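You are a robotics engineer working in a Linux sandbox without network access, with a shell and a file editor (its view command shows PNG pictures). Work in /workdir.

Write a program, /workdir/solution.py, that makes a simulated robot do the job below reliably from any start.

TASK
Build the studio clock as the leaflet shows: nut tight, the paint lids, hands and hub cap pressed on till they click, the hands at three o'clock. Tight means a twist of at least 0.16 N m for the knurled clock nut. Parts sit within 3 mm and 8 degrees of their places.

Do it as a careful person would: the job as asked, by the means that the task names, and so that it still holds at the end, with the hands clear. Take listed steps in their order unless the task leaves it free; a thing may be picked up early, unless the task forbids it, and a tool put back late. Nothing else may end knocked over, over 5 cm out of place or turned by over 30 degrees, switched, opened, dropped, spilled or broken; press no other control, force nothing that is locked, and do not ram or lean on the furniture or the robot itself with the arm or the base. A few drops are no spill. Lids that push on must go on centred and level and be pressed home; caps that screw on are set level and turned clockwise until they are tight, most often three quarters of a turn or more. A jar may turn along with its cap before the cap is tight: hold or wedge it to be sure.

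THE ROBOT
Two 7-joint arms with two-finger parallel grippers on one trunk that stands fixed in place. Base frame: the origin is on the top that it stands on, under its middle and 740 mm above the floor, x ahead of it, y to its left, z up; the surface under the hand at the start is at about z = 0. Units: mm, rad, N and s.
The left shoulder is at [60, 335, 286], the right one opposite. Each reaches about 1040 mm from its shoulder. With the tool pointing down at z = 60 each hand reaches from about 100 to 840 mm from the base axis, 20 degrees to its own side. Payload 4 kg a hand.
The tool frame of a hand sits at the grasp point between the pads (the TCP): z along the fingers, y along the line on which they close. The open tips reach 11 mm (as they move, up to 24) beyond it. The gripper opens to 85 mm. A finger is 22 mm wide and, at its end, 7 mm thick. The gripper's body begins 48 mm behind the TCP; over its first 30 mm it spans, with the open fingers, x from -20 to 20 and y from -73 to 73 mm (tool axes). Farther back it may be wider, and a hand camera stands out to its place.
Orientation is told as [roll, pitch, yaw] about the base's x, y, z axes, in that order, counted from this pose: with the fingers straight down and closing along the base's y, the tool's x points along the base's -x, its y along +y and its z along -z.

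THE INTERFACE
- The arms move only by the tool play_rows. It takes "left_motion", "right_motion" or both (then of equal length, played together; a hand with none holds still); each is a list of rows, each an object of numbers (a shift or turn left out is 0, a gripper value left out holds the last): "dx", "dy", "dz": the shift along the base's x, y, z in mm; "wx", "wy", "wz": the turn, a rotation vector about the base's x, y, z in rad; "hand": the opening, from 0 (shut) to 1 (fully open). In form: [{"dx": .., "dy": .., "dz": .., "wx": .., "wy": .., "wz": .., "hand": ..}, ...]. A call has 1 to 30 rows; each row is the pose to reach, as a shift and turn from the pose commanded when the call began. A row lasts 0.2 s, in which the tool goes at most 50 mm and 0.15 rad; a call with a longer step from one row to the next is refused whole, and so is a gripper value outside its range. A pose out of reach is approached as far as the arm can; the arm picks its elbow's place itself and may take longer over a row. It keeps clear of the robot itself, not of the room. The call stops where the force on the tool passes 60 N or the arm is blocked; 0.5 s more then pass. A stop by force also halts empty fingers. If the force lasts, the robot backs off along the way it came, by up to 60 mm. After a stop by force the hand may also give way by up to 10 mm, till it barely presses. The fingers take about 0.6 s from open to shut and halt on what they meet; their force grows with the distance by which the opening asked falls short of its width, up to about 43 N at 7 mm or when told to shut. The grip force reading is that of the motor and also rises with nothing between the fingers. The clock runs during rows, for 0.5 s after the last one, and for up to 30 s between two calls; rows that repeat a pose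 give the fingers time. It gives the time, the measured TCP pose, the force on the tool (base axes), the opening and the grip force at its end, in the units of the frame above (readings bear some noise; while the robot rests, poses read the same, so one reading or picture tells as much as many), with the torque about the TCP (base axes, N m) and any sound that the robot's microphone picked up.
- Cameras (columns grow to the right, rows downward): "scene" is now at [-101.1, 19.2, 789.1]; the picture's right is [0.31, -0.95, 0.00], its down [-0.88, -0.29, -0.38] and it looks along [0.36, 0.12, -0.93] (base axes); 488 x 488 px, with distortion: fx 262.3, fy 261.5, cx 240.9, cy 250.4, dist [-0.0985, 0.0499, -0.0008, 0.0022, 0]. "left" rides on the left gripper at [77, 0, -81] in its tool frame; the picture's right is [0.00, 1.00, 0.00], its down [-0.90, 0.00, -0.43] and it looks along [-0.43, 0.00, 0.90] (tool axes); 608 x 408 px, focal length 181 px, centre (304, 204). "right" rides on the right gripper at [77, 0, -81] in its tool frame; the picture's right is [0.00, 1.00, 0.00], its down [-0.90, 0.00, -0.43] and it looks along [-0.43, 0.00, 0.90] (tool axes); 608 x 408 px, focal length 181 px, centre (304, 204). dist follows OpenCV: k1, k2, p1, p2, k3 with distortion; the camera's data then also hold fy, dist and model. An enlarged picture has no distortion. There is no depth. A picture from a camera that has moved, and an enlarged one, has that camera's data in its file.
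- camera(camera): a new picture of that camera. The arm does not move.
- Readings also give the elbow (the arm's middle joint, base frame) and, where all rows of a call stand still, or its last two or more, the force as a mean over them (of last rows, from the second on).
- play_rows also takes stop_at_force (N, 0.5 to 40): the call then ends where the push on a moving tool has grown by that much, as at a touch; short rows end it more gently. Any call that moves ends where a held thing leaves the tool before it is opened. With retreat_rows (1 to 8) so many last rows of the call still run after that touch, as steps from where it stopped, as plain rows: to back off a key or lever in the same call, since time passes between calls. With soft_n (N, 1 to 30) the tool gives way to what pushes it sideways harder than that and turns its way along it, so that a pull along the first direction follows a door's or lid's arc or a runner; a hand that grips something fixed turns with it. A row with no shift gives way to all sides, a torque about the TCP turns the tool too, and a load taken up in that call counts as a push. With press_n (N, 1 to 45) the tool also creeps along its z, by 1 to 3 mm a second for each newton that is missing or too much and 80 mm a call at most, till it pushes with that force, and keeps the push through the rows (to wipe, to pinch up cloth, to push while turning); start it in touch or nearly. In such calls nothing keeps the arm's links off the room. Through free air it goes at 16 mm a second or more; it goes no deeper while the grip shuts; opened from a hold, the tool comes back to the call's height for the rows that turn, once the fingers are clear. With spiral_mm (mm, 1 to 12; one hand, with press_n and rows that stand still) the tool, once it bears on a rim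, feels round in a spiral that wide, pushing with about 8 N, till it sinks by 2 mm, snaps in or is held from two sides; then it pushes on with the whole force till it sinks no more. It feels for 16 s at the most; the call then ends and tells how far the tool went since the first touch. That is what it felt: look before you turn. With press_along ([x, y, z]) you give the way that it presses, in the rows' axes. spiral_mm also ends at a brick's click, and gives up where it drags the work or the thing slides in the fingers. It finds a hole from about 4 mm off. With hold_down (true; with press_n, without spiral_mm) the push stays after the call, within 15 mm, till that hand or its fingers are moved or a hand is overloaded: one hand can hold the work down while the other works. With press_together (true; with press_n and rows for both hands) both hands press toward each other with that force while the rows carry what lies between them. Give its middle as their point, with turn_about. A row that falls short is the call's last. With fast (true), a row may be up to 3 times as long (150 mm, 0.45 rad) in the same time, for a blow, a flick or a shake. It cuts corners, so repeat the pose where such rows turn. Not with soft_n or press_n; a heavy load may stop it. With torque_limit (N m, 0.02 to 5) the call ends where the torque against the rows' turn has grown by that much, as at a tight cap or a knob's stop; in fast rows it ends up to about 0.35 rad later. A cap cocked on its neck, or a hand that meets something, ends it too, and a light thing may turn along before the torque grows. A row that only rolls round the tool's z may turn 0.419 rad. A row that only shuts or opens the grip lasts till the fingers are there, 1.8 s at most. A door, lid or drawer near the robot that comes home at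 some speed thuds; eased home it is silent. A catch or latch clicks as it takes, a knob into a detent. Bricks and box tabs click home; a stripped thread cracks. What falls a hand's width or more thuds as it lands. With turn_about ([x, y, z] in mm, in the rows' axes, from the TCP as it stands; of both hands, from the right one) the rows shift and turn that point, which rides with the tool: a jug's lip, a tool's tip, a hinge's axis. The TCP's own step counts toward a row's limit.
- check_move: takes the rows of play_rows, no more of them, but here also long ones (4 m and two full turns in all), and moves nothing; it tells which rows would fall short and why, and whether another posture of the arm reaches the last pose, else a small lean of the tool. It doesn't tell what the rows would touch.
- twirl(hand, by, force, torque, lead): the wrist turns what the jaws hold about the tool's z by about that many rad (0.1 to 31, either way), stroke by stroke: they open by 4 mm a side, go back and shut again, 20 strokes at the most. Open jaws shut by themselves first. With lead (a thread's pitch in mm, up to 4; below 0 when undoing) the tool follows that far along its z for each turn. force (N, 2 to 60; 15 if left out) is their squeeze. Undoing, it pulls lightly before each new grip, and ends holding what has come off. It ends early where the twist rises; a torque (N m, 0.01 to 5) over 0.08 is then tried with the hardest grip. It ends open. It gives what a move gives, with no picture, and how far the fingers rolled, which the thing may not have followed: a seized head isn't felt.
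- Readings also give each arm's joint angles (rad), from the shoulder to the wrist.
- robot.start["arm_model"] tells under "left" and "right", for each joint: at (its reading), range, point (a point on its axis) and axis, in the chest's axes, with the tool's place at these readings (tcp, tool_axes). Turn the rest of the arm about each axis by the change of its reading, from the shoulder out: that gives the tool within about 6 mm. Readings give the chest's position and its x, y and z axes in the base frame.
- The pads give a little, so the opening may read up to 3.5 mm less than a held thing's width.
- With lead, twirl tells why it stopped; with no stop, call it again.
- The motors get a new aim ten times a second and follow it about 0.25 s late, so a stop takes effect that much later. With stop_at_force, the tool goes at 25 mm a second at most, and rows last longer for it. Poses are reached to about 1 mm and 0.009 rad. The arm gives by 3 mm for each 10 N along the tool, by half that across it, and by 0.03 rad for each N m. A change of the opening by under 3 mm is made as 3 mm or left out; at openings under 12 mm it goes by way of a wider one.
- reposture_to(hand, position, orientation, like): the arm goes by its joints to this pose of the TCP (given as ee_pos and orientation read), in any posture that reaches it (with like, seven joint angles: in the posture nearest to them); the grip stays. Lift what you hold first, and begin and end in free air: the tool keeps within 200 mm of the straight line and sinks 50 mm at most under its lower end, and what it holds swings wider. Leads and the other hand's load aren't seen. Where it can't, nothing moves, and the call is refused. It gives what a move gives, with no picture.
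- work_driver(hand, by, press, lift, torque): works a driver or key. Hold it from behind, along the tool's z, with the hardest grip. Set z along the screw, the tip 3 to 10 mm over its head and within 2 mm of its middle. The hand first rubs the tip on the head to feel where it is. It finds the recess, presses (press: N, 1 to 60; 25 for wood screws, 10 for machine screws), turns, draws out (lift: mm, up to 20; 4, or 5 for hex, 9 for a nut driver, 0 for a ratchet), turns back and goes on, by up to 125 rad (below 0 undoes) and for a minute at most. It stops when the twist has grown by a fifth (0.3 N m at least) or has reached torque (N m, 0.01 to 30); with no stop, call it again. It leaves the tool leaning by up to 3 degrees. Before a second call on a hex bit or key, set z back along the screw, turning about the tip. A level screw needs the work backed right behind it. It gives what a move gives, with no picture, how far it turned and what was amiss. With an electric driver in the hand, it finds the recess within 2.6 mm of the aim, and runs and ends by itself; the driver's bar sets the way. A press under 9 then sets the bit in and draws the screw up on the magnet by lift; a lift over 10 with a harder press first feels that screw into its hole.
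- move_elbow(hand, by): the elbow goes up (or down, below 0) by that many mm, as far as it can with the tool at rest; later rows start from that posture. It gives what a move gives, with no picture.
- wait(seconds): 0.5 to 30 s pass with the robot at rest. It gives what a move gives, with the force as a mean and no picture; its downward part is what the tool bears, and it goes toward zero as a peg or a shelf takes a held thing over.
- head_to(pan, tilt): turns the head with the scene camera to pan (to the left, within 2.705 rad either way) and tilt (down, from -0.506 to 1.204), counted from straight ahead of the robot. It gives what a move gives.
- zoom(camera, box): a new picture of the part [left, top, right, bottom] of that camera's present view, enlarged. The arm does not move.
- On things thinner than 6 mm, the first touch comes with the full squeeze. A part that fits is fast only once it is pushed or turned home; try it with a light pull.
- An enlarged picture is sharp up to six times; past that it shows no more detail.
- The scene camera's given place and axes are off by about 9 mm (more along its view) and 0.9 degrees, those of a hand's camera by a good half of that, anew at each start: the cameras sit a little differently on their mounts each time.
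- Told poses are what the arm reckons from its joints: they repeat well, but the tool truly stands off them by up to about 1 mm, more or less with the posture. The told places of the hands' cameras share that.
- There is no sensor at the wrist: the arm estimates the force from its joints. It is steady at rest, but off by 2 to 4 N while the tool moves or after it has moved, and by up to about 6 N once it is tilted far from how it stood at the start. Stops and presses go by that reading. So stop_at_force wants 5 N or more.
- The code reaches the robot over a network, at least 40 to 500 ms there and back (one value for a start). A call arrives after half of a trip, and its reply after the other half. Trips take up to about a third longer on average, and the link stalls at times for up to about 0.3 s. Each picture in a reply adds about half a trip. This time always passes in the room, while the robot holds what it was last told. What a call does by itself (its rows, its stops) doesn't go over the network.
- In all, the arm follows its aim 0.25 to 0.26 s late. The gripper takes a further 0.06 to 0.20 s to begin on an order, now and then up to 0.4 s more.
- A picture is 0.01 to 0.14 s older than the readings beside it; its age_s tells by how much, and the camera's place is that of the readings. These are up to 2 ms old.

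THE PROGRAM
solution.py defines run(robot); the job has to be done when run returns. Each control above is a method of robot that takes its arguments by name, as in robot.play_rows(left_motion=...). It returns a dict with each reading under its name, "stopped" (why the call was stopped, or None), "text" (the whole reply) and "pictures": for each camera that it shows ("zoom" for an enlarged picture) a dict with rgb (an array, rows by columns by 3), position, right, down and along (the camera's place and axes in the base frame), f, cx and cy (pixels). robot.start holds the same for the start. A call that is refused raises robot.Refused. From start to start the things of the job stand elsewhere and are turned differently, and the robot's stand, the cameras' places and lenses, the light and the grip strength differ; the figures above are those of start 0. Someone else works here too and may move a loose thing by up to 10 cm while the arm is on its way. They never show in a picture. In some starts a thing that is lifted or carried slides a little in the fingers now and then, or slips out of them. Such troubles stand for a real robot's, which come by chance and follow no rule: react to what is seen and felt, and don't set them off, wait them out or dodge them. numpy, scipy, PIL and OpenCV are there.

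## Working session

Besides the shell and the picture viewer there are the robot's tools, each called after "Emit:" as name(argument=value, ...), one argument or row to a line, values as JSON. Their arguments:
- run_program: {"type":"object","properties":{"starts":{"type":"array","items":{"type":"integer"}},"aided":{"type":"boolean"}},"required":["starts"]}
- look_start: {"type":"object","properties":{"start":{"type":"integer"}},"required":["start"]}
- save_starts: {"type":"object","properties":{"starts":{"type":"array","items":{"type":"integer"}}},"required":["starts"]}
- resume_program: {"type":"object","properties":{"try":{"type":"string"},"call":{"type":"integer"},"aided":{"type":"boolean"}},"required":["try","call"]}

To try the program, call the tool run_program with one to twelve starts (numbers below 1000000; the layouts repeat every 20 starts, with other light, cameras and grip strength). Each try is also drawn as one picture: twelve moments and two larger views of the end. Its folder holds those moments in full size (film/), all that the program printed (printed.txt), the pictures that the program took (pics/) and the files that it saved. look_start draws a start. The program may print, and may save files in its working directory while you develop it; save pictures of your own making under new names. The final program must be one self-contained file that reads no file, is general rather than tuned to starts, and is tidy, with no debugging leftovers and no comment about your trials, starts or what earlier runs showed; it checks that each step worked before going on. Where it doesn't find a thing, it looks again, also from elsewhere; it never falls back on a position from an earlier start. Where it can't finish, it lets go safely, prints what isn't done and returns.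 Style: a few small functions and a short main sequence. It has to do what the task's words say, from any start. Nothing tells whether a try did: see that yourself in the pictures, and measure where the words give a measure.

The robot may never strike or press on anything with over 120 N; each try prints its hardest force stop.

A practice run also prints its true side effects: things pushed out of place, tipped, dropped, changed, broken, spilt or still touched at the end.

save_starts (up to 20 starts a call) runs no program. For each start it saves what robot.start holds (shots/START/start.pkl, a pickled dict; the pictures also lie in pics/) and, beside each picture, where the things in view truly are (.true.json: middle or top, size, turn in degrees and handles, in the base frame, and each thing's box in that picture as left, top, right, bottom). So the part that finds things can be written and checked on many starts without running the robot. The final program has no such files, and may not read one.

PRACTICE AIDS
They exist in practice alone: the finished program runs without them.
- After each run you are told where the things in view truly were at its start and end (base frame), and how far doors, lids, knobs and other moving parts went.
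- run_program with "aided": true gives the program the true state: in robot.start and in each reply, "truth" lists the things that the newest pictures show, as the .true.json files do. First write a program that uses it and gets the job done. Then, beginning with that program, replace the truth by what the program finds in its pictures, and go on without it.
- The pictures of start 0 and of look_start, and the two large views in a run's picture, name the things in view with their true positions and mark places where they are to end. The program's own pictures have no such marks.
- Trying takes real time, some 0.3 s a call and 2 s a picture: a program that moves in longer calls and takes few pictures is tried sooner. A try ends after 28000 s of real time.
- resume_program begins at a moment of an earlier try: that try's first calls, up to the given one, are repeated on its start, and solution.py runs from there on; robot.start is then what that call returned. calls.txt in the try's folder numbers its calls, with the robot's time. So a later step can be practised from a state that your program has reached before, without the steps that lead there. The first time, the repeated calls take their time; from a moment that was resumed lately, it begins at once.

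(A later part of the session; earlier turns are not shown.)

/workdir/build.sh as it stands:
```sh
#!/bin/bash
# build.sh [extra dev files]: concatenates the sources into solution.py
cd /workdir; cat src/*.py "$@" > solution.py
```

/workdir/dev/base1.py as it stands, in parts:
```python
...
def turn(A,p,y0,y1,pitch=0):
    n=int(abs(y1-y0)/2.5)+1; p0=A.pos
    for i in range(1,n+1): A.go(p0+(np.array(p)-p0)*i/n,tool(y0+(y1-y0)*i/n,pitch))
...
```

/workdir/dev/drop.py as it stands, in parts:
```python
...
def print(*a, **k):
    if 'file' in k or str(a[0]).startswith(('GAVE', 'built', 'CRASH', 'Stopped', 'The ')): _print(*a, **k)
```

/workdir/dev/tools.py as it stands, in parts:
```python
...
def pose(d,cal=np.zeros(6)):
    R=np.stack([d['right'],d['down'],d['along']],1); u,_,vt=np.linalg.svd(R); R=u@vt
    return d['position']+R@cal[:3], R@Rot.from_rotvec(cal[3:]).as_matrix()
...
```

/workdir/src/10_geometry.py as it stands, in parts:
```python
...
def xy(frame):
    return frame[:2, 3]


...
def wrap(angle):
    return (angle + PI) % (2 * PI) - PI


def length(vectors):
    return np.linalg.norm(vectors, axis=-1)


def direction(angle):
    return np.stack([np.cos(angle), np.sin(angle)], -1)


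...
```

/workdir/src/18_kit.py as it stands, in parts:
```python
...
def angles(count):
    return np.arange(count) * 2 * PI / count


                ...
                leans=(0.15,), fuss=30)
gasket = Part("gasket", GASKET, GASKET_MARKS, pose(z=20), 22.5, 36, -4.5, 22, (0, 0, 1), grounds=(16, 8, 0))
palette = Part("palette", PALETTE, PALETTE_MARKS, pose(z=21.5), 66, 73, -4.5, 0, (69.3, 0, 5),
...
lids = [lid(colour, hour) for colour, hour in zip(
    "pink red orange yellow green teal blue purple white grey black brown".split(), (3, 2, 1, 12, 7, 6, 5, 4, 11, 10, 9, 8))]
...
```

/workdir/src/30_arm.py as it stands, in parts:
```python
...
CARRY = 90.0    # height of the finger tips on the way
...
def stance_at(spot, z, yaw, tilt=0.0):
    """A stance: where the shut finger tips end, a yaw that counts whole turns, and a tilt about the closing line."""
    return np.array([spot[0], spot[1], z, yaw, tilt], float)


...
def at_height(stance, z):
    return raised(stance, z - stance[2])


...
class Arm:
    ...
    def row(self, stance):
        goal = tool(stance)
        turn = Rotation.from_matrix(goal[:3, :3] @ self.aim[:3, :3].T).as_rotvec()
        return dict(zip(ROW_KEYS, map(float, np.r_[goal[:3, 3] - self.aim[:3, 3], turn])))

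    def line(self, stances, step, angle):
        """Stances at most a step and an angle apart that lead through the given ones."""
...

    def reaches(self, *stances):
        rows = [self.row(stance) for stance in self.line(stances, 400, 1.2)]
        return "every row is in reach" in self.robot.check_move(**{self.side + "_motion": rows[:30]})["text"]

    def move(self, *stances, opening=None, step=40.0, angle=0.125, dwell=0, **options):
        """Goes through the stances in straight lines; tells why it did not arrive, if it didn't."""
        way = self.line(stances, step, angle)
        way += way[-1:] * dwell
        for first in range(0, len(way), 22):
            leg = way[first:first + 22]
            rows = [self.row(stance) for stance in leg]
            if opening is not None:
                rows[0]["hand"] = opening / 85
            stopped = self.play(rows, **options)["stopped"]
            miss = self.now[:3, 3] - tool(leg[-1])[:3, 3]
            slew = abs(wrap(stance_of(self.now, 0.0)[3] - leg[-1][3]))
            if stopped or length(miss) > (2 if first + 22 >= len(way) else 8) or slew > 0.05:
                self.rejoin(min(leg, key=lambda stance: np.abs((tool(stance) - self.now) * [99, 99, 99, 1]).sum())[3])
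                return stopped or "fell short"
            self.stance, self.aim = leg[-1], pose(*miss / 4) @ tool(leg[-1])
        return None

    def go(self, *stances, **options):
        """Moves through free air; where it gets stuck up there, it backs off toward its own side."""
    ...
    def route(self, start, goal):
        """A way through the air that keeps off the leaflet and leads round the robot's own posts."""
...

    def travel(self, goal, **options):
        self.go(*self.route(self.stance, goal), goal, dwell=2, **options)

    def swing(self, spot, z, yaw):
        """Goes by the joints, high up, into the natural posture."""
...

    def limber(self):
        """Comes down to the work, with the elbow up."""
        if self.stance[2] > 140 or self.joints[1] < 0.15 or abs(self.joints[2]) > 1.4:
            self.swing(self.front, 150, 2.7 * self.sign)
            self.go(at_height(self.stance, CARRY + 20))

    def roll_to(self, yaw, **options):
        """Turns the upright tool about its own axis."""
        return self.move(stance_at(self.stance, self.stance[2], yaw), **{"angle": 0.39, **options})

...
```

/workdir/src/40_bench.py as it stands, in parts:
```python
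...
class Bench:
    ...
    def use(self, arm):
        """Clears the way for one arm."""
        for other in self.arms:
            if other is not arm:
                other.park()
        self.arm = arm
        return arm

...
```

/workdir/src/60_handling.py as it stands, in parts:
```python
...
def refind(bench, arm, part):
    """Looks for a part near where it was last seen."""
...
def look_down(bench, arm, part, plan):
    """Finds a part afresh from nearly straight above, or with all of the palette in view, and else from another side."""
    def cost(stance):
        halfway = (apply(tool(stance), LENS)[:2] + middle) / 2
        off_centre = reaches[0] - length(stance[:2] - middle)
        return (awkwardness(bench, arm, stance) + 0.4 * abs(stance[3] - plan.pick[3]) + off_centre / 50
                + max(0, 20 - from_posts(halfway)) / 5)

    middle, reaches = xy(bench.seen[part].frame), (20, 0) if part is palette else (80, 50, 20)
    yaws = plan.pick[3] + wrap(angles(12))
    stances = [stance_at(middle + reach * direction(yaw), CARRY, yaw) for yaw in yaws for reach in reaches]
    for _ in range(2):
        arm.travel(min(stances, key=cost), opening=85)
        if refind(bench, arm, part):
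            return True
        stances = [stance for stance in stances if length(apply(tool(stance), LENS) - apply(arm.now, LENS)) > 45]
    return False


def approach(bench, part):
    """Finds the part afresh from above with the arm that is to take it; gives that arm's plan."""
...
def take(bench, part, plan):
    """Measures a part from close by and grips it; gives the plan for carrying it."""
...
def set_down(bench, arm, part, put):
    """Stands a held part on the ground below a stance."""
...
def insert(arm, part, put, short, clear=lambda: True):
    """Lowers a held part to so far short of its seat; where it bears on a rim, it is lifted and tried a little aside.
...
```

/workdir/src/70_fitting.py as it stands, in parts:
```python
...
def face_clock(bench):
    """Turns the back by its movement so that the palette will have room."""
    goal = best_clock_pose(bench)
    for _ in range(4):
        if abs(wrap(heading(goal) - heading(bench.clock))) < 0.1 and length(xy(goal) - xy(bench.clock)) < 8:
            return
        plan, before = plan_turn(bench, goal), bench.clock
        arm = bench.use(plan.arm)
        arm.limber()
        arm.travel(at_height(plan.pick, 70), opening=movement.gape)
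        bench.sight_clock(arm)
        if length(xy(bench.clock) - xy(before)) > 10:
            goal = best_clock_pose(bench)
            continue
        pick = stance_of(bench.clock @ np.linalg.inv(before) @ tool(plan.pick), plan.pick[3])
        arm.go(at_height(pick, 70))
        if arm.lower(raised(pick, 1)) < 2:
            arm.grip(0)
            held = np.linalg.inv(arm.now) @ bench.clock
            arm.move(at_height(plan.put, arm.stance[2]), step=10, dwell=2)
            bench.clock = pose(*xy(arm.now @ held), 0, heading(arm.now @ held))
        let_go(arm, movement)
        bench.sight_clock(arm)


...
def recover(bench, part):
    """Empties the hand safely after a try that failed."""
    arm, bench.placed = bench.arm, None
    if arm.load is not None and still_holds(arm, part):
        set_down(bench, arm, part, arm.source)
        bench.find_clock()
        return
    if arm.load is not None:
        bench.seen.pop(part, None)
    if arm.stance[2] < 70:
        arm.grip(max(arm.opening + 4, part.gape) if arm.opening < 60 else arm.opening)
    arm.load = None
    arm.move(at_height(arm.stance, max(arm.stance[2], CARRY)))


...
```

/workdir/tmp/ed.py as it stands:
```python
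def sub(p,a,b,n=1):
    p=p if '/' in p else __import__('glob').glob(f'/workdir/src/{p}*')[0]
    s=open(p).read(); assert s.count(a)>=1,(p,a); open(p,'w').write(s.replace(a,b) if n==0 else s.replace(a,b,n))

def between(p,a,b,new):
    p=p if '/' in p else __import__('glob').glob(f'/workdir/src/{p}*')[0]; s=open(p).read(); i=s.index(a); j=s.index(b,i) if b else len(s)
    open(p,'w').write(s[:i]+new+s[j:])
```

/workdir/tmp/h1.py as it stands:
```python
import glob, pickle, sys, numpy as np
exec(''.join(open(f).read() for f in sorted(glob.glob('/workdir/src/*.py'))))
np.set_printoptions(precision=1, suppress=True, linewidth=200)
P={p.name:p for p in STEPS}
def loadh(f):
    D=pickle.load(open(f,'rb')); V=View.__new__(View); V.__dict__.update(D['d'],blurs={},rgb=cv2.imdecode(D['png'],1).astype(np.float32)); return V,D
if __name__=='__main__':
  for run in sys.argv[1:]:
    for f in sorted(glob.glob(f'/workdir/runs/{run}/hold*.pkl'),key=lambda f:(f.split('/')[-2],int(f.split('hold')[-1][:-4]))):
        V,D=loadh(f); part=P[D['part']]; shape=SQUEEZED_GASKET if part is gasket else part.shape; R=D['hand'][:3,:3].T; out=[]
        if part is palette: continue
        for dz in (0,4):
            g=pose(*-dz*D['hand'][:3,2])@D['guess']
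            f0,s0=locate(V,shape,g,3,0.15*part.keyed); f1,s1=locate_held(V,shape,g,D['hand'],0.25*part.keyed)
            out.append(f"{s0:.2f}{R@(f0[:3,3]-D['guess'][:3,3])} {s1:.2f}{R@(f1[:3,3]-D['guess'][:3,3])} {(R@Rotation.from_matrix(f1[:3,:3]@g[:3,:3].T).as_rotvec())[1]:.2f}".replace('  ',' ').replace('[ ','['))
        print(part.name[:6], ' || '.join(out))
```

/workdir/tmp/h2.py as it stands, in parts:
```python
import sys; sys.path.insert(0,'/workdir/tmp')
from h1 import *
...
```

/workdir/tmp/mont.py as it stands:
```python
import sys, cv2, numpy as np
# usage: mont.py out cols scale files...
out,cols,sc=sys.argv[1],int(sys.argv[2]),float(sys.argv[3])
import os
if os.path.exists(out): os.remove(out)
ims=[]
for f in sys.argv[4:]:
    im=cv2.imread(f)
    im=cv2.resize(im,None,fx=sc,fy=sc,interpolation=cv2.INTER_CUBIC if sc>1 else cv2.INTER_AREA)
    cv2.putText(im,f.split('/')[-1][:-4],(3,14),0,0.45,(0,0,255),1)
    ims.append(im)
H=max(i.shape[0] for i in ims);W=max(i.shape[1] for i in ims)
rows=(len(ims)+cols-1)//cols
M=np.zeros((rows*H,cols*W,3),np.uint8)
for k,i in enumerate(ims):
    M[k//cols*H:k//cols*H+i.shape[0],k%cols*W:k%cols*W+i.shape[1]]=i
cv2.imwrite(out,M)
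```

```bash
cd /workdir && python3 - <<'EOF'
import sys; sys.path.insert(0,'/workdir/tmp')
from ed import *
between('30', "    def reaches(self, *stances):", "    def move(self", "")
sub('30', '''    def travel(self, goal, **options):
''', '''    def reaches(self, *goals):
        """Whether the arm can travel to these stances in turn."""
        way = [stance for start, goal in zip((self.stance, *goals), goals) for stance in (*self.route(start, goal), goal)]
        rows = [self.row(stance) for stance in self.line(way, 400, 1.2)]
        return "every row is in reach" in self.robot.check_move(**{self.side + "_motion": rows[:30]})["text"]

    def travel(self, goal, **options):
''')
between('30', "    def limber(self):", "    def roll_to", '''    def start_afresh(self):
        """Goes into the natural posture, with the elbow up, in front of the shoulder."""
        ready = stance_at(self.front, CARRY + 20, 2.7 * self.sign)
        if length(self.stance - ready) > 1:
            self.swing(self.front, 150, ready[3])
            self.go(ready)
        return self

    def limber(self):
        """Comes down to the work, or out of a cramped posture."""
        if self.stance[2] > 140 or self.joints[1] < 0.15 or abs(self.joints[2]) > 1.4:
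            self.start_afresh()
        return self

''')
sub('50', '''        arm = bench.use(plan.arm)
        arm.limber()
        if arm.reaches(*arm.route(arm.stance, plan.pick), plan.pick, *arm.route(plan.pick, plan.put), plan.put):
''', '''        arm = bench.use(plan.arm).limber()
        if arm.reaches(plan.pick, plan.put) or arm.start_afresh().reaches(plan.pick, plan.put):
''')
sub('70', '''        arm = bench.use(plan.arm)
        arm.limber()
''', '''        arm = bench.use(plan.arm).limber()
''')
between('60', "    middle, reaches = xy(bench.seen[part].frame), (20, 0)", "        if refind(bench, arm, part):", '''    middle, spans = xy(bench.seen[part].frame), (20, 0) if part is palette else (80, 50, 20)
    yaws = plan.pick[3] + wrap(angles(12))
    stances = sorted((stance_at(middle + span * direction(yaw), CARRY, yaw) for yaw in yaws for span in spans), key=cost)
    for _ in range(2):
        arm.travel(next(filter(arm.reaches, stances), stances[0]), opening=85)
''')
sub('60', "off_centre = reaches[0]", "off_centre = spans[0]")
sub('70', '''    arm.move(at_height(arm.stance, max(arm.stance[2], CARRY)))
''', '''    arm.start_afresh()
''')
sub('18', "pose(z=20), 22.5, 36, -4.5, 22, (0, 0, 1)", "pose(z=20), 22, 36, -4.5, 19.3, (0, 0, 1)")
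EOF
./build.sh; python3 tmp/lint.py; sed -n '/^def recover/,/^def mount/p' src/70_fitting.py
```

```text
long search 25
long spot 25
place_movement unused locals {'bench'}
place_gasket unused locals {'bench'}
place_palette unused locals {'bench'}
place_washer unused locals {'bench'}
place_snap unused locals {'bench'}
1902 lines
def recover(bench, part):
    """Empties the hand safely after a try that failed."""
    arm, bench.placed = bench.arm, None
    if arm.load is not None and still_holds(arm, part):
        set_down(bench, arm, part, arm.source)
        bench.find_clock()
        return
    if arm.load is not None:
        bench.seen.pop(part, None)
    if arm.stance[2] < 70:
        arm.grip(max(arm.opening + 4, part.gape) if arm.opening < 60 else arm.opening)
    arm.load = None
    arm.start_afresh()


def mount(bench, part, tries=6):
```

```bash
cd /workdir && python3 - <<'EOF'
import sys; sys.path.insert(0,'/workdir/tmp')
from ed import *
sub('18', "pose(z=20), 22, 36, -4.5, 19.3,", "pose(z=20), 22.5, 36, -4.5, 19.3,")
EOF
cat > dev/b1.py <<'EOF'

# ======== movement, gasket, then only the taking of the brown lid
_m2 = mount
def mount(B, part):
    if part is not palette: return _m2(B, part)
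    if length(xy(B.seen[lids[-1]].frame)) < 150:
        B.clock = pose(*xy(B.clock), 0, np.radians(-123))
        for _ in range(2):
            try:
                plan = take(B, lids[-1], approach(B, lids[-1])); plan.arm.travel(at_height(plan.put, CARRY)); set_down(B, plan.arm, lids[-1], plan.arm.source); print('carried'); break
            except Trouble as e: recover(B, lids[-1])
    raise SystemExit
_r3 = run
def run(robot):
    try: _r3(robot)
    except SystemExit: print('built', len(_B[0].built))
EOF
./build.sh dev/trace.py dev/b1.py
```

```text
(no output)
```

Emit:
run_program(
  starts=[155,156,129,139,127,113],
  aided=true,
)

```text
start 155: the program ran to its end; ended at 237 s after 115 calls; force stops 0; side effects: none; picture: runs/087_start155/film.png
truly, at the start (base frame, mm): clock back middle [266.0, 281.0, 15.0], turned 168.0 degrees; clock movement middle [512.0, -130.0, 31.0], turned -149.0 degrees; rubber gasket middle [218.0, 58.0, 17.0], turned -92.0 degrees; wooden palette middle [306.0, 560.0, 34.0], turned 7.0 degrees; brass washer middle [268.0, 56.0, 17.0], turned -92.0 degrees; knurled clock nut middle [315.0, 55.0, 13.0], turned -92.0 degrees; yellow paint lid middle [152.0, -86.0, 11.0], turned -10.0 degrees; orange paint lid middle [359.0, -223.0, 11.0], turned 70.0 degrees; red paint lid middle [342.0, -173.0, 11.0], turned 68.0 degrees; pink paint lid middle [350.0, -66.0, 11.0], turned -85.0 degrees; purple paint lid middle [225.0, -279.0, 11.0], turned 23.0 degrees; blue paint lid middle [231.0, -45.0, 11.0], turned 50.0 degrees; teal paint lid middle [295.0, -37.0, 11.0], turned -97.0 degrees; green paint lid middle [431.0, -36.0, 11.0], turned -68.0 degrees; brown paint lid middle [279.0, -159.0,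 11.0], turned -78.0 degrees; black paint lid middle [512.0, -43.0, 11.0], turned -114.0 degrees
truly, at the end (base frame, mm): clock back middle [266.0, 281.0, 15.0], turned 168.0 degrees; clock movement middle [264.0, 276.0, 35.0], turned 168.0 degrees; rubber gasket middle [265.0, 281.0, 21.0], turned 3.0 degrees; wooden palette middle [306.0, 560.0, 34.0], turned 7.0 degrees; brass washer middle [268.0, 56.0, 17.0], turned -92.0 degrees; knurled clock nut middle [315.0, 55.0, 13.0], turned -92.0 degrees; yellow paint lid middle [152.0, -86.0, 11.0], turned -10.0 degrees; orange paint lid middle [359.0, -223.0, 11.0], turned 70.0 degrees; red paint lid middle [342.0, -173.0, 11.0], turned 68.0 degrees; pink paint lid middle [350.0, -66.0, 11.0], turned -85.0 degrees; purple paint lid middle [225.0, -279.0, 11.0], turned 23.0 degrees; blue paint lid middle [231.0, -45.0, 11.0], turned 50.0 degrees; teal paint lid middle [295.0, -37.0, 11.0], turned -97.0 degrees; green paint lid middle [431.0, -36.0, 11.0], turned -68.0 degrees; brown paint lid middle [279.0, -159.0, 11.0], turned -78.0 degrees; black paint lid middle [512.0, -43.0, 11.0], turned -114.0 degrees
built 2

start 156: the program ran to its end; ended at 485 s after 193 calls; force stops 0; side effects: none; picture: runs/087_start156/film.png
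truly, at the start (base frame, mm): clock back middle [320.0, 275.0, 15.0], turned 160.0 degrees; clock movement middle [594.0, -90.0, 31.0], turned -40.0 degrees; rubber gasket middle [240.0, 40.0, 17.0], turned -90.0 degrees; wooden palette middle [247.0, 574.0, 34.0], turned -22.0 degrees; brass washer middle [290.0, 40.0, 17.0], turned -90.0 degrees; knurled clock nut middle [336.0, 51.0, 13.0], turned -37.0 degrees; yellow paint lid middle [210.0, -108.0, 11.0], turned -91.0 degrees; orange paint lid middle [105.0, -195.0, 11.0], turned 42.0 degrees; red paint lid middle [226.0, -195.0, 11.0], turned -119.0 degrees; pink paint lid middle [256.0, -65.0, 11.0], turned -102.0 degrees; purple paint lid middle [277.0, -182.0, 11.0], turned 168.0 degrees; blue paint lid middle [476.0, -111.0, 11.0], turned -98.0 degrees; teal paint lid middle [351.0, -80.0, 11.0], turned -93.0 degrees; green paint lid middle [434.0, -35.0, 11.0], turned -109.0 degrees; black paint lid middle [378.0, -171.0, 11.0], turned 119.0 degrees; grey paint lid middle [523.0, -222.0, 11.0], turned 111.0 degrees
truly, at the end (base frame, mm): clock back middle [320.0, 275.0, 15.0], turned 160.0 degrees; clock movement middle [318.0, 269.0, 35.0], turned 160.0 degrees; rubber gasket middle [320.0, 275.0, 21.0], turned -126.0 degrees; wooden palette middle [247.0, 574.0, 34.0], turned -22.0 degrees; brass washer middle [290.0, 40.0, 17.0], turned -90.0 degrees; knurled clock nut middle [336.0, 51.0, 13.0], turned -37.0 degrees; yellow paint lid middle [210.0, -108.0, 11.0], turned -91.0 degrees; orange paint lid middle [105.0, -195.0, 11.0], turned 42.0 degrees; pink paint lid middle [256.0, -65.0, 11.0], turned -102.0 degrees; teal paint lid middle [351.0, -80.0, 11.0], turned -93.0 degrees; green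 paint lid middle [434.0, -35.0, 11.0], turned -109.0 degrees; brown paint lid middle [71.0, -36.0, 11.0], turned -128.0 degrees; black paint lid middle [378.0, -171.0, 11.0], turned 119.0 degrees; white paint lid middle [310.0, -36.0, 11.0], turned -90.0 degrees; short clock hand middle [385.0, 42.0, 12.0], turned -90.0 degrees; long clock hand middle [432.0, 41.0, 12.0], turned -180.0 degrees
#71 left arm  row 7 (left hand): held thing left tool; commanded
carried
built 2

start 129: the program ran to its end; ended at 245 s after 117 calls; force stops 0; side effects: none; picture: runs/087_start129/film.png
truly, at the start (base frame, mm): clock back middle [324.0, 220.0, 15.0], turned 158.0 degrees; clock movement middle [432.0, -325.0, 31.0], turned 74.0 degrees; rubber gasket middle [229.0, 17.0, 17.0], turned -89.0 degrees; wooden palette middle [317.0, 504.0, 34.0], turned -1.0 degrees; brass washer middle [279.0, 18.0, 17.0], turned -89.0 degrees; knurled clock nut middle [326.0, 19.0, 13.0], turned -89.0 degrees; yellow paint lid middle [178.0, 55.0, 11.0], turned -107.0 degrees; orange paint lid middle [195.0, -222.0, 11.0], turned -99.0 degrees; red paint lid middle [366.0, -220.0, 11.0], turned -63.0 degrees; pink paint lid middle [354.0, -79.0, 11.0], turned -80.0 degrees; purple paint lid middle [314.0, -252.0, 11.0], turned -113.0 degrees; blue paint lid middle [462.0, -67.0, 11.0], turned -92.0 degrees; teal paint lid middle [207.0, -96.0, 11.0], turned -94.0 degrees; green paint lid middle [411.0, -93.0, 11.0], turned -70.0 degrees; brown paint lid middle [146.0, -102.0, 11.0], turned 41.0 degrees; black paint lid middle [373.0, -136.0, 11.0], turned -81.0 degrees
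truly, at the end (base frame, mm): clock back middle [324.0, 220.0, 15.0], turned 158.0 degrees; clock movement middle [322.0, 215.0, 35.0], turned 157.0 degrees; rubber gasket middle [324.0, 220.0, 21.0], turned -6.0 degrees; wooden palette middle [317.0, 504.0, 34.0], turned -1.0 degrees; brass washer middle [279.0, 18.0, 17.0], turned -89.0 degrees; knurled clock nut middle [326.0, 19.0, 13.0], turned -89.0 degrees; yellow paint lid middle [178.0, 55.0, 11.0], turned -107.0 degrees; orange paint lid middle [195.0, -222.0, 11.0], turned -99.0 degrees; red paint lid middle [366.0, -220.0, 11.0], turned -63.0 degrees; pink paint lid middle [354.0, -79.0, 11.0], turned -80.0 degrees; purple paint lid middle [314.0, -252.0, 11.0], turned -113.0 degrees; blue paint lid middle [462.0, -67.0, 11.0], turned -92.0 degrees; teal paint lid middle [207.0, -96.0, 11.0], turned -94.0 degrees; green paint lid middle [411.0, -93.0, 11.0], turned -70.0 degrees; brown paint lid middle [146.0, -102.0, 11.0], turned 41.0 degrees; black paint lid middle [373.0, -136.0, 11.0], turned -81.0 degrees
built 2

start 139: the program ran to its end; ended at 332 s after 140 calls; force stops 0; side effects: none; picture: runs/087_start139/film.png
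truly, at the start (base frame, mm): clock back middle [267.0, 210.0, 15.0], turned 40.0 degrees; clock movement middle [431.0, -142.0, 31.0], turned -102.0 degrees; rubber gasket middle [153.0, -14.0, 17.0], turned -87.0 degrees; wooden palette middle [217.0, 524.0, 34.0], turned 5.0 degrees; knurled clock nut middle [250.0, -9.0, 13.0], turned -87.0 degrees; yellow paint lid middle [160.0, -101.0, 11.0], turned 69.0 degrees; orange paint lid middle [180.0, -261.0, 11.0], turned -130.0 degrees; red paint lid middle [303.0, -230.0, 11.0], turned 45.0 degrees; pink paint lid middle [304.0, -92.0, 11.0], turned -87.0 degrees; purple paint lid middle [330.0, -284.0, 11.0], turned 64.0 degrees; blue paint lid middle [173.0, -156.0, 11.0], turned -64.0 degrees; teal paint lid middle [260.0, -121.0, 11.0], turned -76.0 degrees; green paint lid middle [363.0, -97.0, 11.0], turned -93.0 degrees; brown paint lid middle [-29.0, -110.0, 11.0], turned 41.0 degrees; black paint lid middle [340.0, -163.0, 11.0], turned -97.0 degrees; grey paint lid middle [256.0, -336.0, 11.0], turned 151.0 degrees
truly, at the end (base frame, mm): clock back middle [267.0, 210.0, 15.0], turned 40.0 degrees; clock movement middle [263.0, 213.0, 35.0], turned 40.0 degrees; rubber gasket middle [267.0, 210.0, 21.0], turned -3.0 degrees; wooden palette middle [217.0, 524.0, 34.0], turned 5.0 degrees; brass washer middle [203.0, -12.0, 17.0], turned -87.0 degrees; knurled clock nut middle [250.0, -9.0, 13.0], turned -87.0 degrees; yellow paint lid middle [160.0, -101.0, 11.0], turned 69.0 degrees; pink paint lid middle [304.0, -92.0, 11.0], turned -87.0 degrees; purple paint lid middle [330.0, -284.0, 11.0], turned 64.0 degrees; blue paint lid middle [173.0, -156.0, 11.0], turned -64.0 degrees; teal paint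 lid middle [260.0, -121.0, 11.0], turned -76.0 degrees; green paint lid middle [363.0, -97.0, 11.0], turned -93.0 degrees; brown paint lid middle [-30.0, -111.0, 11.0], turned 42.0 degrees; black paint lid middle [340.0, -163.0, 11.0], turned -97.0 degrees; grey paint lid middle [256.0, -336.0, 11.0], turned 151.0 degrees; short clock hand middle [298.0, -5.0, 12.0], turned -87.0 degrees
carried
built 2

start 127: the program ran to its end; ended at 282 s after 115 calls; force stops 0; side effects: none; picture: runs/087_start127/film.png
truly, at the start (base frame, mm): clock back middle [268.0, 279.0, 15.0], turned -109.0 degrees; clock movement middle [507.0, -45.0, 31.0], turned 142.0 degrees; rubber gasket middle [132.0, 53.0, 17.0], turned -88.0 degrees; wooden palette middle [337.0, 547.0, 34.0], turned 1.0 degrees; brass washer middle [182.0, 54.0, 17.0], turned -88.0 degrees; knurled clock nut middle [184.0, 11.0, 13.0], turned 110.0 degrees; yellow paint lid middle [167.0, -40.0, 11.0], turned -164.0 degrees; orange paint lid middle [100.0, -83.0, 11.0], turned -95.0 degrees; red paint lid middle [430.0, -146.0, 11.0], turned 70.0 degrees; pink paint lid middle [486.0, 36.0, 11.0], turned -3.0 degrees; purple paint lid middle [338.0, -201.0, 11.0], turned 21.0 degrees; blue paint lid middle [351.0, -123.0, 11.0], turned -78.0 degrees; teal paint lid middle [226.0, -62.0, 11.0], turned -56.0 degrees; green paint lid middle [346.0, -53.0, 11.0], turned -104.0 degrees; brown paint lid middle [258.0, -126.0, 11.0], turned -4.0 degrees; black paint lid middle [431.0, -57.0, 11.0], turned -126.0 degrees
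truly, at the end (base frame, mm): clock back middle [268.0, 279.0, 15.0], turned -109.0 degrees; clock movement middle [272.0, 277.0, 35.0], turned -109.0 degrees; rubber gasket middle [267.0, 279.0, 21.0], turned 26.0 degrees; wooden palette middle [337.0, 547.0, 34.0], turned 1.0 degrees; brass washer middle [182.0, 54.0, 17.0], turned -88.0 degrees; knurled clock nut middle [184.0, 11.0, 13.0], turned 110.0 degrees; yellow paint lid middle [167.0, -40.0, 11.0], turned -164.0 degrees; orange paint lid middle [100.0, -83.0, 11.0], turned -95.0 degrees; red paint lid middle [430.0, -146.0, 11.0], turned 70.0 degrees; pink paint lid middle [486.0, 36.0, 11.0], turned -3.0 degrees; purple paint lid middle [338.0, -201.0, 11.0], turned 21.0 degrees; blue paint lid middle [351.0, -123.0, 11.0], turned -78.0 degrees; teal paint lid middle [226.0, -62.0, 11.0], turned -56.0 degrees; green paint lid middle [346.0, -53.0, 11.0], turned -104.0 degrees; brown paint lid middle [258.0, -126.0, 11.0], turned -4.0 degrees; black paint lid middle [431.0, -57.0, 11.0], turned -126.0 degrees
built 2

start 113: the program ran to its end; ended at 196 s after 100 calls; force stops 0; side effects: none; picture: runs/087_start113/film.png
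truly, at the start (base frame, mm): clock back middle [249.0, 640.0, 15.0], turned 121.0 degrees; clock movement middle [561.0, 211.0, 31.0], turned 54.0 degrees; rubber gasket middle [240.0, 440.0, 17.0], turned -90.0 degrees; wooden palette middle [283.0, 969.0, 34.0], turned 17.0 degrees; brass washer middle [290.0, 440.0, 17.0], turned -90.0 degrees; knurled clock nut middle [341.0, 410.0, 13.0], turned -82.0 degrees; orange paint lid middle [164.0, 207.0, 11.0], turned 106.0 degrees; red paint lid middle [254.0, 182.0, 11.0], turned -168.0 degrees; pink paint lid middle [360.0, 357.0, 11.0], turned -96.0 degrees; purple paint lid middle [206.0, 269.0, 11.0], turned 118.0 degrees; blue paint lid middle [449.0, 291.0, 11.0], turned 102.0 degrees; teal paint lid middle [193.0, 361.0, 11.0], turned -119.0 degrees; green paint lid middle [408.0, 358.0, 11.0], turned -90.0 degrees; brown paint lid middle [158.0, 311.0, 11.0], turned 24.0 degrees; black paint lid middle [477.0, 344.0, 11.0], turned -78.0 degrees; grey paint lid middle [393.0, 299.0, 11.0], turned -60.0 degrees
truly, at the end (base frame, mm): clock back middle [249.0, 640.0, 15.0], turned 121.0 degrees; clock movement middle [244.0, 637.0, 35.0], turned 122.0 degrees; rubber gasket middle [249.0, 640.0, 21.0], turned -58.0 degrees; wooden palette middle [283.0, 969.0, 34.0], turned 17.0 degrees; brass washer middle [290.0, 440.0, 17.0], turned -90.0 degrees; knurled clock nut middle [341.0, 410.0, 13.0], turned -82.0 degrees; orange paint lid middle [164.0, 207.0, 11.0], turned 106.0 degrees; red paint lid middle [254.0, 182.0, 11.0], turned -168.0 degrees; pink paint lid middle [360.0, 357.0, 11.0], turned -96.0 degrees; purple paint lid middle [206.0, 269.0, 11.0], turned 118.0 degrees; blue paint lid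 middle [449.0, 291.0, 11.0], turned 102.0 degrees; teal paint lid middle [193.0, 361.0, 11.0], turned -119.0 degrees; green paint lid middle [408.0, 358.0, 11.0], turned -90.0 degrees; brown paint lid middle [158.0, 311.0, 11.0], turned 24.0 degrees; black paint lid middle [477.0, 344.0, 11.0], turned -78.0 degrees; grey paint lid middle [393.0, 299.0, 11.0], turned -60.0 degrees
built 2
```

```bash
cd /workdir && for d in runs/087_*; do echo == $d; awk '/mount gasket/{f=1} /sits/{if(f){print; exit}} f' $d/log.txt | grep -E "grip 19|check_hold|held|press|TROUBLE|sits|lower" | sed -E 's/^ *//' | cut -c1-130 | tail -n +3; done; awk '/sits/{n++} n>=2' runs/087_start156/log.txt | cut -c1-170
```

```text
== runs/087_start113
grip 19 -> [237.7 439.09 10.71 3.13 -0.2 ] F[ 1. -0.5 0.5] o22.0 
loc check_hold v15 s0.40 [249.34 639.06 80.09 30.92 0.36] d [ 0.02 -0.65 0. ] 0.0
held v16 s0.49 [-0.05 0.6 -0.15] [-0. 0.01 -0. ]
lower -0.1 [246.93 639.62 40.84 3.68 -0.19] F[ 0.1 -0.2 1. ] o26.9 
press 14 None [246.96 639.19 34.22 3.69 -0.2 ] F[-1.3 -1.8 12.7] o26.9 
press 1.5 None [246.88 639.11 34.13 3.68 -0.19] F[-0.1 0. 0.4] o26.9 
lower -0.0 [249.1 639.84 32.97 3.68 0. ] F[-1.3 0. 7.8] o14.3 
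press 22 None [248.97 639.78 21.98 3.69 0. ] F[-2.3 -1.7 23.3] o14.7 
press 1.5 None [248.38 638.25 22.16 3.69 -0. ] F[-1. -0.5 2.5] o14.3 
sits True
== runs/087_start127
grip 19 -> [131.75 52.49 10.77 -3.11 -0.2 ] F[-1.5 2.9 3. ] o18.0 
grip 19 -> [131.75 52.39 10.77 -3.11 -0.2 ] F[-1.7 2.5 3.1] o21.9 
loc check_hold v20 s0.42 [269.12 278.56 80.28 115.79 0.32] d [ 1.01 -0.61 0. ] 0.0
held v21 s0.35 [-0.03 0.83 -0.89] [0. 0. 0.]
lower 0.3 [267.05 279.18 41.25 -1.12 -0.21] F[-0.7 1.9 0.3] o26.9 
press 14 None [267.79 279.05 29.66 -1.12 -0.21] F[-1.5 1.8 6.7] o26.9 
press 1.5 None [267.63 278.27 29.65 -1.12 -0.21] F[-0.6 2. 0.8] o26.9 
lower 4.2 [268.3 279.79 37.25 -1.12 0.01] F[-0.3 0.2 7.4] o14.5 
press 22 None [268.32 280.86 22.68 -1.12 0. ] F[-1.2 0.3 21. ] o14.5 
press 1.5 None [267.35 277.24 22.95 -1.12 -0.02] F[-0.4 1.3 0.5] o14.5 
sits True
== runs/087_start129
grip 19 -> [229.35 16.07 10.88 -3.13 -0. ] F[ 0.2 -0.3 0.4] o21.6 
loc check_hold v21 s0.42 [325.39 219.07 80.12 82.64 0.29] d [ 0.62 -0.65 0. ] 0.0
held v22 s0.40 [-0.02 0.16 -0.87] [-0. 0. -0.]
lower 0.1 [323.81 220.85 40.58 -1.7 0. ] F[-0.9 0.7 0.2] o26.9 
press 14 None [324.27 221.36 34.12 -1.7 0.01] F[-1.9 -0.4 10.4] o26.5 
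press 1.5 None [324.16 220.89 34.06 -1.7 0. ] F[1.1 1.6 2.3] o26.5 
lower 8.6 [324.19 220.29 41.57 -1.69 0. ] F[-1.3 0. 0.9] o14.5 stopped in row 3 (right hand): touch
press 22 None [324.93 221.21 21.73 -1.7 0.02] F[-2.4 -4. 20.5] o14.7 
press 1.5 None [324.05 217.9 22.08 -1.7 0.01] F[-1.3 0.2 2.2] o14.5 
sits True
== runs/087_start139
grip 19 -> [153.46 -14.17 9.78 -3.09 0. ] F[ 0.8 2. -0.7] o21.6 
loc check_hold v20 s0.40 [266.61 209.88 80.6 85.52 0.59] d [-0.29 0.23 0. ] 0.0
held v21 s0.57 [-0.05 0.19 0.58] [0. 0.01 0. ]
lower -0.1 [266.67 209.73 39.95 -1.64 0.01] F[-0.5 1.4 -1.3] o26.4 
press 14 None [267.05 209.99 34.77 -1.64 0.02] F[-0.2 -0.3 12.5] o26.4 
press 1.5 None [267.1 209.6 34.72 -1.64 0.02] F[1.5 3.2 1.4] o26.4 
lower 10.6 [266.46 209.3 43.56 -1.63 0. ] F[ 0.3 0.9 -0.9] o14.4 stopped in row 3 (right hand): touch
press 22 None [266.45 209.65 27.98 -1.63 -0. ] F[ 0.6 -0.1 14.9] o14.4 
press 22 None [266.69 209.78 21.95 -1.62 -0.01] F[ 0.7 -0.1 21.9] o14.4 
press 1.5 None [265.3 206.17 22.07 -1.62 0. ] F[0.3 1.6 2.8] o14.4 
sits True
== runs/087_start155
grip 19 -> [217.8 56.88 10.7 -3.17 0. ] F[-0.5 -0.9 0.7] o22.0 
loc check_hold v20 s0.45 [266.12 280.7 80.61 92.54 0.31] d [0.03 0.34 0. ] 0.0
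held v21 s0.53 [-0.04 0.65 0.82] [-0. 0.01 -0. ]
lower 0.1 [266.25 279.95 40.78 -1.53 -0. ] F[0.8 0.1 2.1] o26.7 
press 14 None [266.51 280.63 36.05 -1.53 0.01] F[-0.6 -2.2 12.3] o26.7 
press 1.5 None [266.37 280.15 36.08 -1.53 0. ] F[0.6 1.7 1.2] o26.7 
lower 9.8 [266.4 280.1 42.8 -1.54 0. ] F[-0.6 0.9 -1. ] o14.5 stopped in row 4 (right hand): touch
press 22 None [266.88 281.02 21.35 -1.54 0.01] F[-1.6 -2. 18.2] o14.5 
press 1.5 None [265.67 278.17 21.45 -1.55 -0.01] F[-1. 0.2 2.1] o14.5 
sits True
== runs/087_start156
grip 19 -> [239.6 39.8 11.4 3.14 0. ] F[-1.1 0.9 7.3] o17.9 
grip 19 -> [239.8 39.8 10.5 3.14 0. ] F[-0.4 0.6 1.1] o21.1 
loc check_hold v27 s0.44 [318.95 272.84 80. -35.71 0.13] d [-0.46 -0.75 0. ] 0.0
held v28 s0.46 [0.01 0.89 0.11] [-0.01 0. -0.01]
lower 0.1 [319.79 274.55 40.19 2.52 0. ] F[-1. 0.8 0. ] o26.2 
press 14 None [320.12 274.59 30.49 2.52 0. ] F[-0.7 0.8 7.7] o26.2 
press 1.5 None [319.99 274.55 30.49 2.52 0. ] F[0.3 0.5 0.4] o26.2 
lower 1.8 [319.62 274.29 34.79 2.52 0. ] F[-0.3 0.4 8.3] o14.4 
press 22 None [319.77 274.09 21.95 2.52 0.01] F[-0.9 1.6 21.1] o14.4 
press 1.5 None [319.2 275.17 22.25 2.53 -0.01] F[1.3 1.6 2.6] o14.4 
sits True
  sits True
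   sight_shaft left #134 t360
    loc sight_clock v24 s1.00 [319.29 274.12 0. 159.32 0.12] d [ 0.17 -0.1 -0.11] 0.0
    loc sight_shaft v25 s0.80 [319.47 274.03 4. 159.32 0. ] d [ 0.18 -0.09 0. ] 0.0
  sight_shaft [-0.2 0.02]
 mount gasket #137 t363
  bring gasket #137 t363
   choose 0.6 left [238.76 39.02 11.66 3.14 0. ] [319.47 274.03 15.5 2.52 0. ] final True 
   refind True 0.99 [239.53 39.42 16. -0.17 0. ]
   choose 0.1 left [239.53 39.42 11.5 3.14 0. ] [319.47 274.03 15.5 2.52 0. ] final True 
   take gasket #142 t370
    lower 0.1 [239.5 39.5 43.6 3.14 0. ] F[-0.9 0.7 0.9] o41.6 
    loc measure v26 s0.66 [240.23 39.46 16.51 -0.17 0. ] d [0.69 0.05 0.51] 0.0
    crossing [239.57 39.43 15.3 ]
    lower 0.1 [239.5 40. 10.9 3.14 0. ] F[-0.5 0.1 0.9] o41.6 
    grip 19 -> [239.6 39.8 11.4 3.14 0. ] F[-1.1 0.9 7.3] o17.9 
    grip 19 -> [239.8 39.8 10.5 3.14 0. ] F[-0.4 0.6 1.1] o21.1 
   hover left gasket #149 t384
    loc check_hold v27 s0.44 [318.95 272.84 80. -35.71 0.13] d [-0.46 -0.75 0. ] 0.0
    held v28 s0.46 [0.01 0.89 0.11] [-0.01 0. -0.01]
    loc sight_clock v29 s0.99 [319.34 274.29 -0.06 159.26 0.12] d [ 0.04 0.17 -0.06] -0.1
   insert left gasket #152 t389
    lower 0.1 [319.79 274.55 40.19 2.52 0. ] F[-1. 0.8 0. ] o26.2 
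   press 14 None [320.12 274.59 30.49 2.52 0. ] F[-0.7 0.8 7.7] o26.2 
   press 1.5 None [319.99 274.55 30.49 2.52 0. ] F[0.3 0.5 0.4] o26.2 
   grip 36 -> [319.99 274.55 30.39 2.52 0. ] F[0.1 0.6 0.4] o36.5 
  tamp gasket #158 t402
   stance_over left [319.52 274.2 82.  2.52 0. ]
   loc sight_clock v30 s1.00 [319.26 274.13 0.09 159.2 0.15] d [-0.08 -0.17 0.15] -0.1
   lower 1.8 [319.62 274.29 34.79 2.52 0. ] F[-0.3 0.4 8.3] o14.4 
   press 22 None [319.77 274.09 21.95 2.52 0.01] F[-0.9 1.6 21.1] o14.4 
   press 1.5 None [319.2 275.17 22.25 2.53 -0.01] F[1.3 1.6 2.6] o14.4 
   grip 26 -> [318.69 275.31 21.58 2.53 -0.01] F[ 0.7 0.9 -0.4] o26.2 
   grip 40 -> [318.25 273.79 81.55 2.53 -0.01] F[ 0. 0.5 -0.9] o40.3 
    loc sight_clock v31 s1.00 [319.52 274.27 -0.04 159.27 0.14] d [ 0.27 0.14 -0.13] 0.1
    loc offset v32 s0.61 [320.14 273.62 19.96 159.27 0. ] d [ 0.43 -0.56 0. ] 0.0
  sits True
 choose 4.0 left [ 69.73 -36.42 9.19 2.09 -0.32] [323.54 354.21 33.2 2.83 -0.32] final True 
 refind True 0.95 [ 70.75 -36.14 0.  0.  0. ]
  reaches NO left hand would fall short: row 13, 14, 15, 16, 17, 18, 19, 20 (row 13: joint 6, 7 at its end (1 is at the shoulder); short by 18.0 mm and 1.728 rad; another
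  swing left [380. 335.]
 choose 4.4 left [ 70.66 -35.99 9.  2.09 -0.32] [323.54 354.21 33.2 2.83 -0.32] final True 
 take brown lid #180 t447
  lower 0.2 [ 70.75 -36.28 41.16 2.1 -0.32] F[0.4 1.1 1.2] o34.9 
  loc measure v33 s0.61 [ 70.07 -36.95 -0.93 0.  0. ] d [-0.68 -0.81 -0.93] 0.0
  crossing [ 70.31 -36.35 -1.38]
  tumbled v34 v35 0.84 [ 70.55 -36.68 -0.99] axis [-0.02 0.03 1. ]
  lower -0.1 [ 69.75 -36.28 7.56 2.1 -0.32] F[0.3 1.7 2.2] o34.9 
  grip 0 -> [ 69.75 -36.38 7.66 2.1 -0.32] F[0.3 1.5 2.1] o23.7 
 set_down left brown lid #189 t474
  lower 1.4 [ 70.14 -36.53 9.15 2.1 -0.32] F[0.9 1.9 7. ] o23.0 
  grip 30 -> [ 70.11 -36.45 9.05 2.1 -0.32] F[1. 1.2 2.2] o30.4 
```

```bash
cd /workdir && python3 tmp/mont.py tmp/m.png 3 0.75 runs/087_start113/v015.jpg runs/087_start127/v020.jpg runs/087_start129/v021.jpg runs/087_start139/v020.jpg runs/087_start155/v020.jpg runs/087_start156/v027.jpg; ls runs/087_start113/ | grep hold; cat tmp/h2.py | head -30
```

```text
hold54.pkl
hold80.pkl
import sys; sys.path.insert(0,'/workdir/tmp')
from h1 import *
import PIL.Image
fs=[f for f in sorted(glob.glob('/workdir/runs/04[56]*/hold*.pkl')) if not any(f'start{k}/' in f for k in (26,30))]
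data=[d for d in map(loadh,fs) if d[1]['part']=='movement']
def rb(xs,ys,zs,c):
    return np.vstack([box(np.add(xs,(c,-c)),np.add(ys,(c,-c)),zs), box(xs,np.add(ys,(c,-c)),np.add(zs,(c,-c))), box(np.add(xs,(c,-c)),ys,np.add(zs,(c,-c)))])
def mk(p):
    w,h,c,hw,hy,hh,dy,dz,s1,s2,s3,b=p
    return Shape([rb((-hw,hw),(27,hy),(b,hh),c/2), rb((-w,w),(-w,w),(b,h),c), turned((4.9,16),(4.9,37+s1),(3.9,39+s1)),turned((3,39+s1),(3,47+s2),(2.4,48+s2)),turned((1.7,48+s2),(1.7,60+s3),(.8,62+s3))],[(circle(3,dz,(0,dy)),-1)])
p=np.array([27.6,15.8,1,8.5,38.5,15.2,33.5,16,0,0,0,0.]); frames=[locate(V,mk(p),D['guess'],3,.1)[0] for V,D in data]
def score(p):
    S=mk(p); t=0
    for (V,D),f in zip(data,frames):
        pts,n,pix,found=edges(V,S,f,4); m=np.sum((V.project(apply(f,pts))-pix)*n,1); t+=np.mean(found/(1+(m/1.2)**2))
    return t/len(data)
for it in range(4):
    for i in range(len(p)):
        c=[p+np.eye(len(p))[i]*d for d in (-.8,-.4,-.15,0,.15,.4,.8)]; p=max(c,key=score)
    R=[locate(V,mk(p),D['guess'],3,.1) for V,D in data]; frames=[r[0] for r in R]
    print(np.round(p,2).tolist(),round(score(p),3),np.mean([r[1] for r in R]).round(2))
print([np.round((D['hand'][:3,:3].T@(locate_held(V,mk(p),D['guess'],D['hand'],.25)[0][:3,3]-D['guess'][:3,3]))[2],1).item() for V,D in data])
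```

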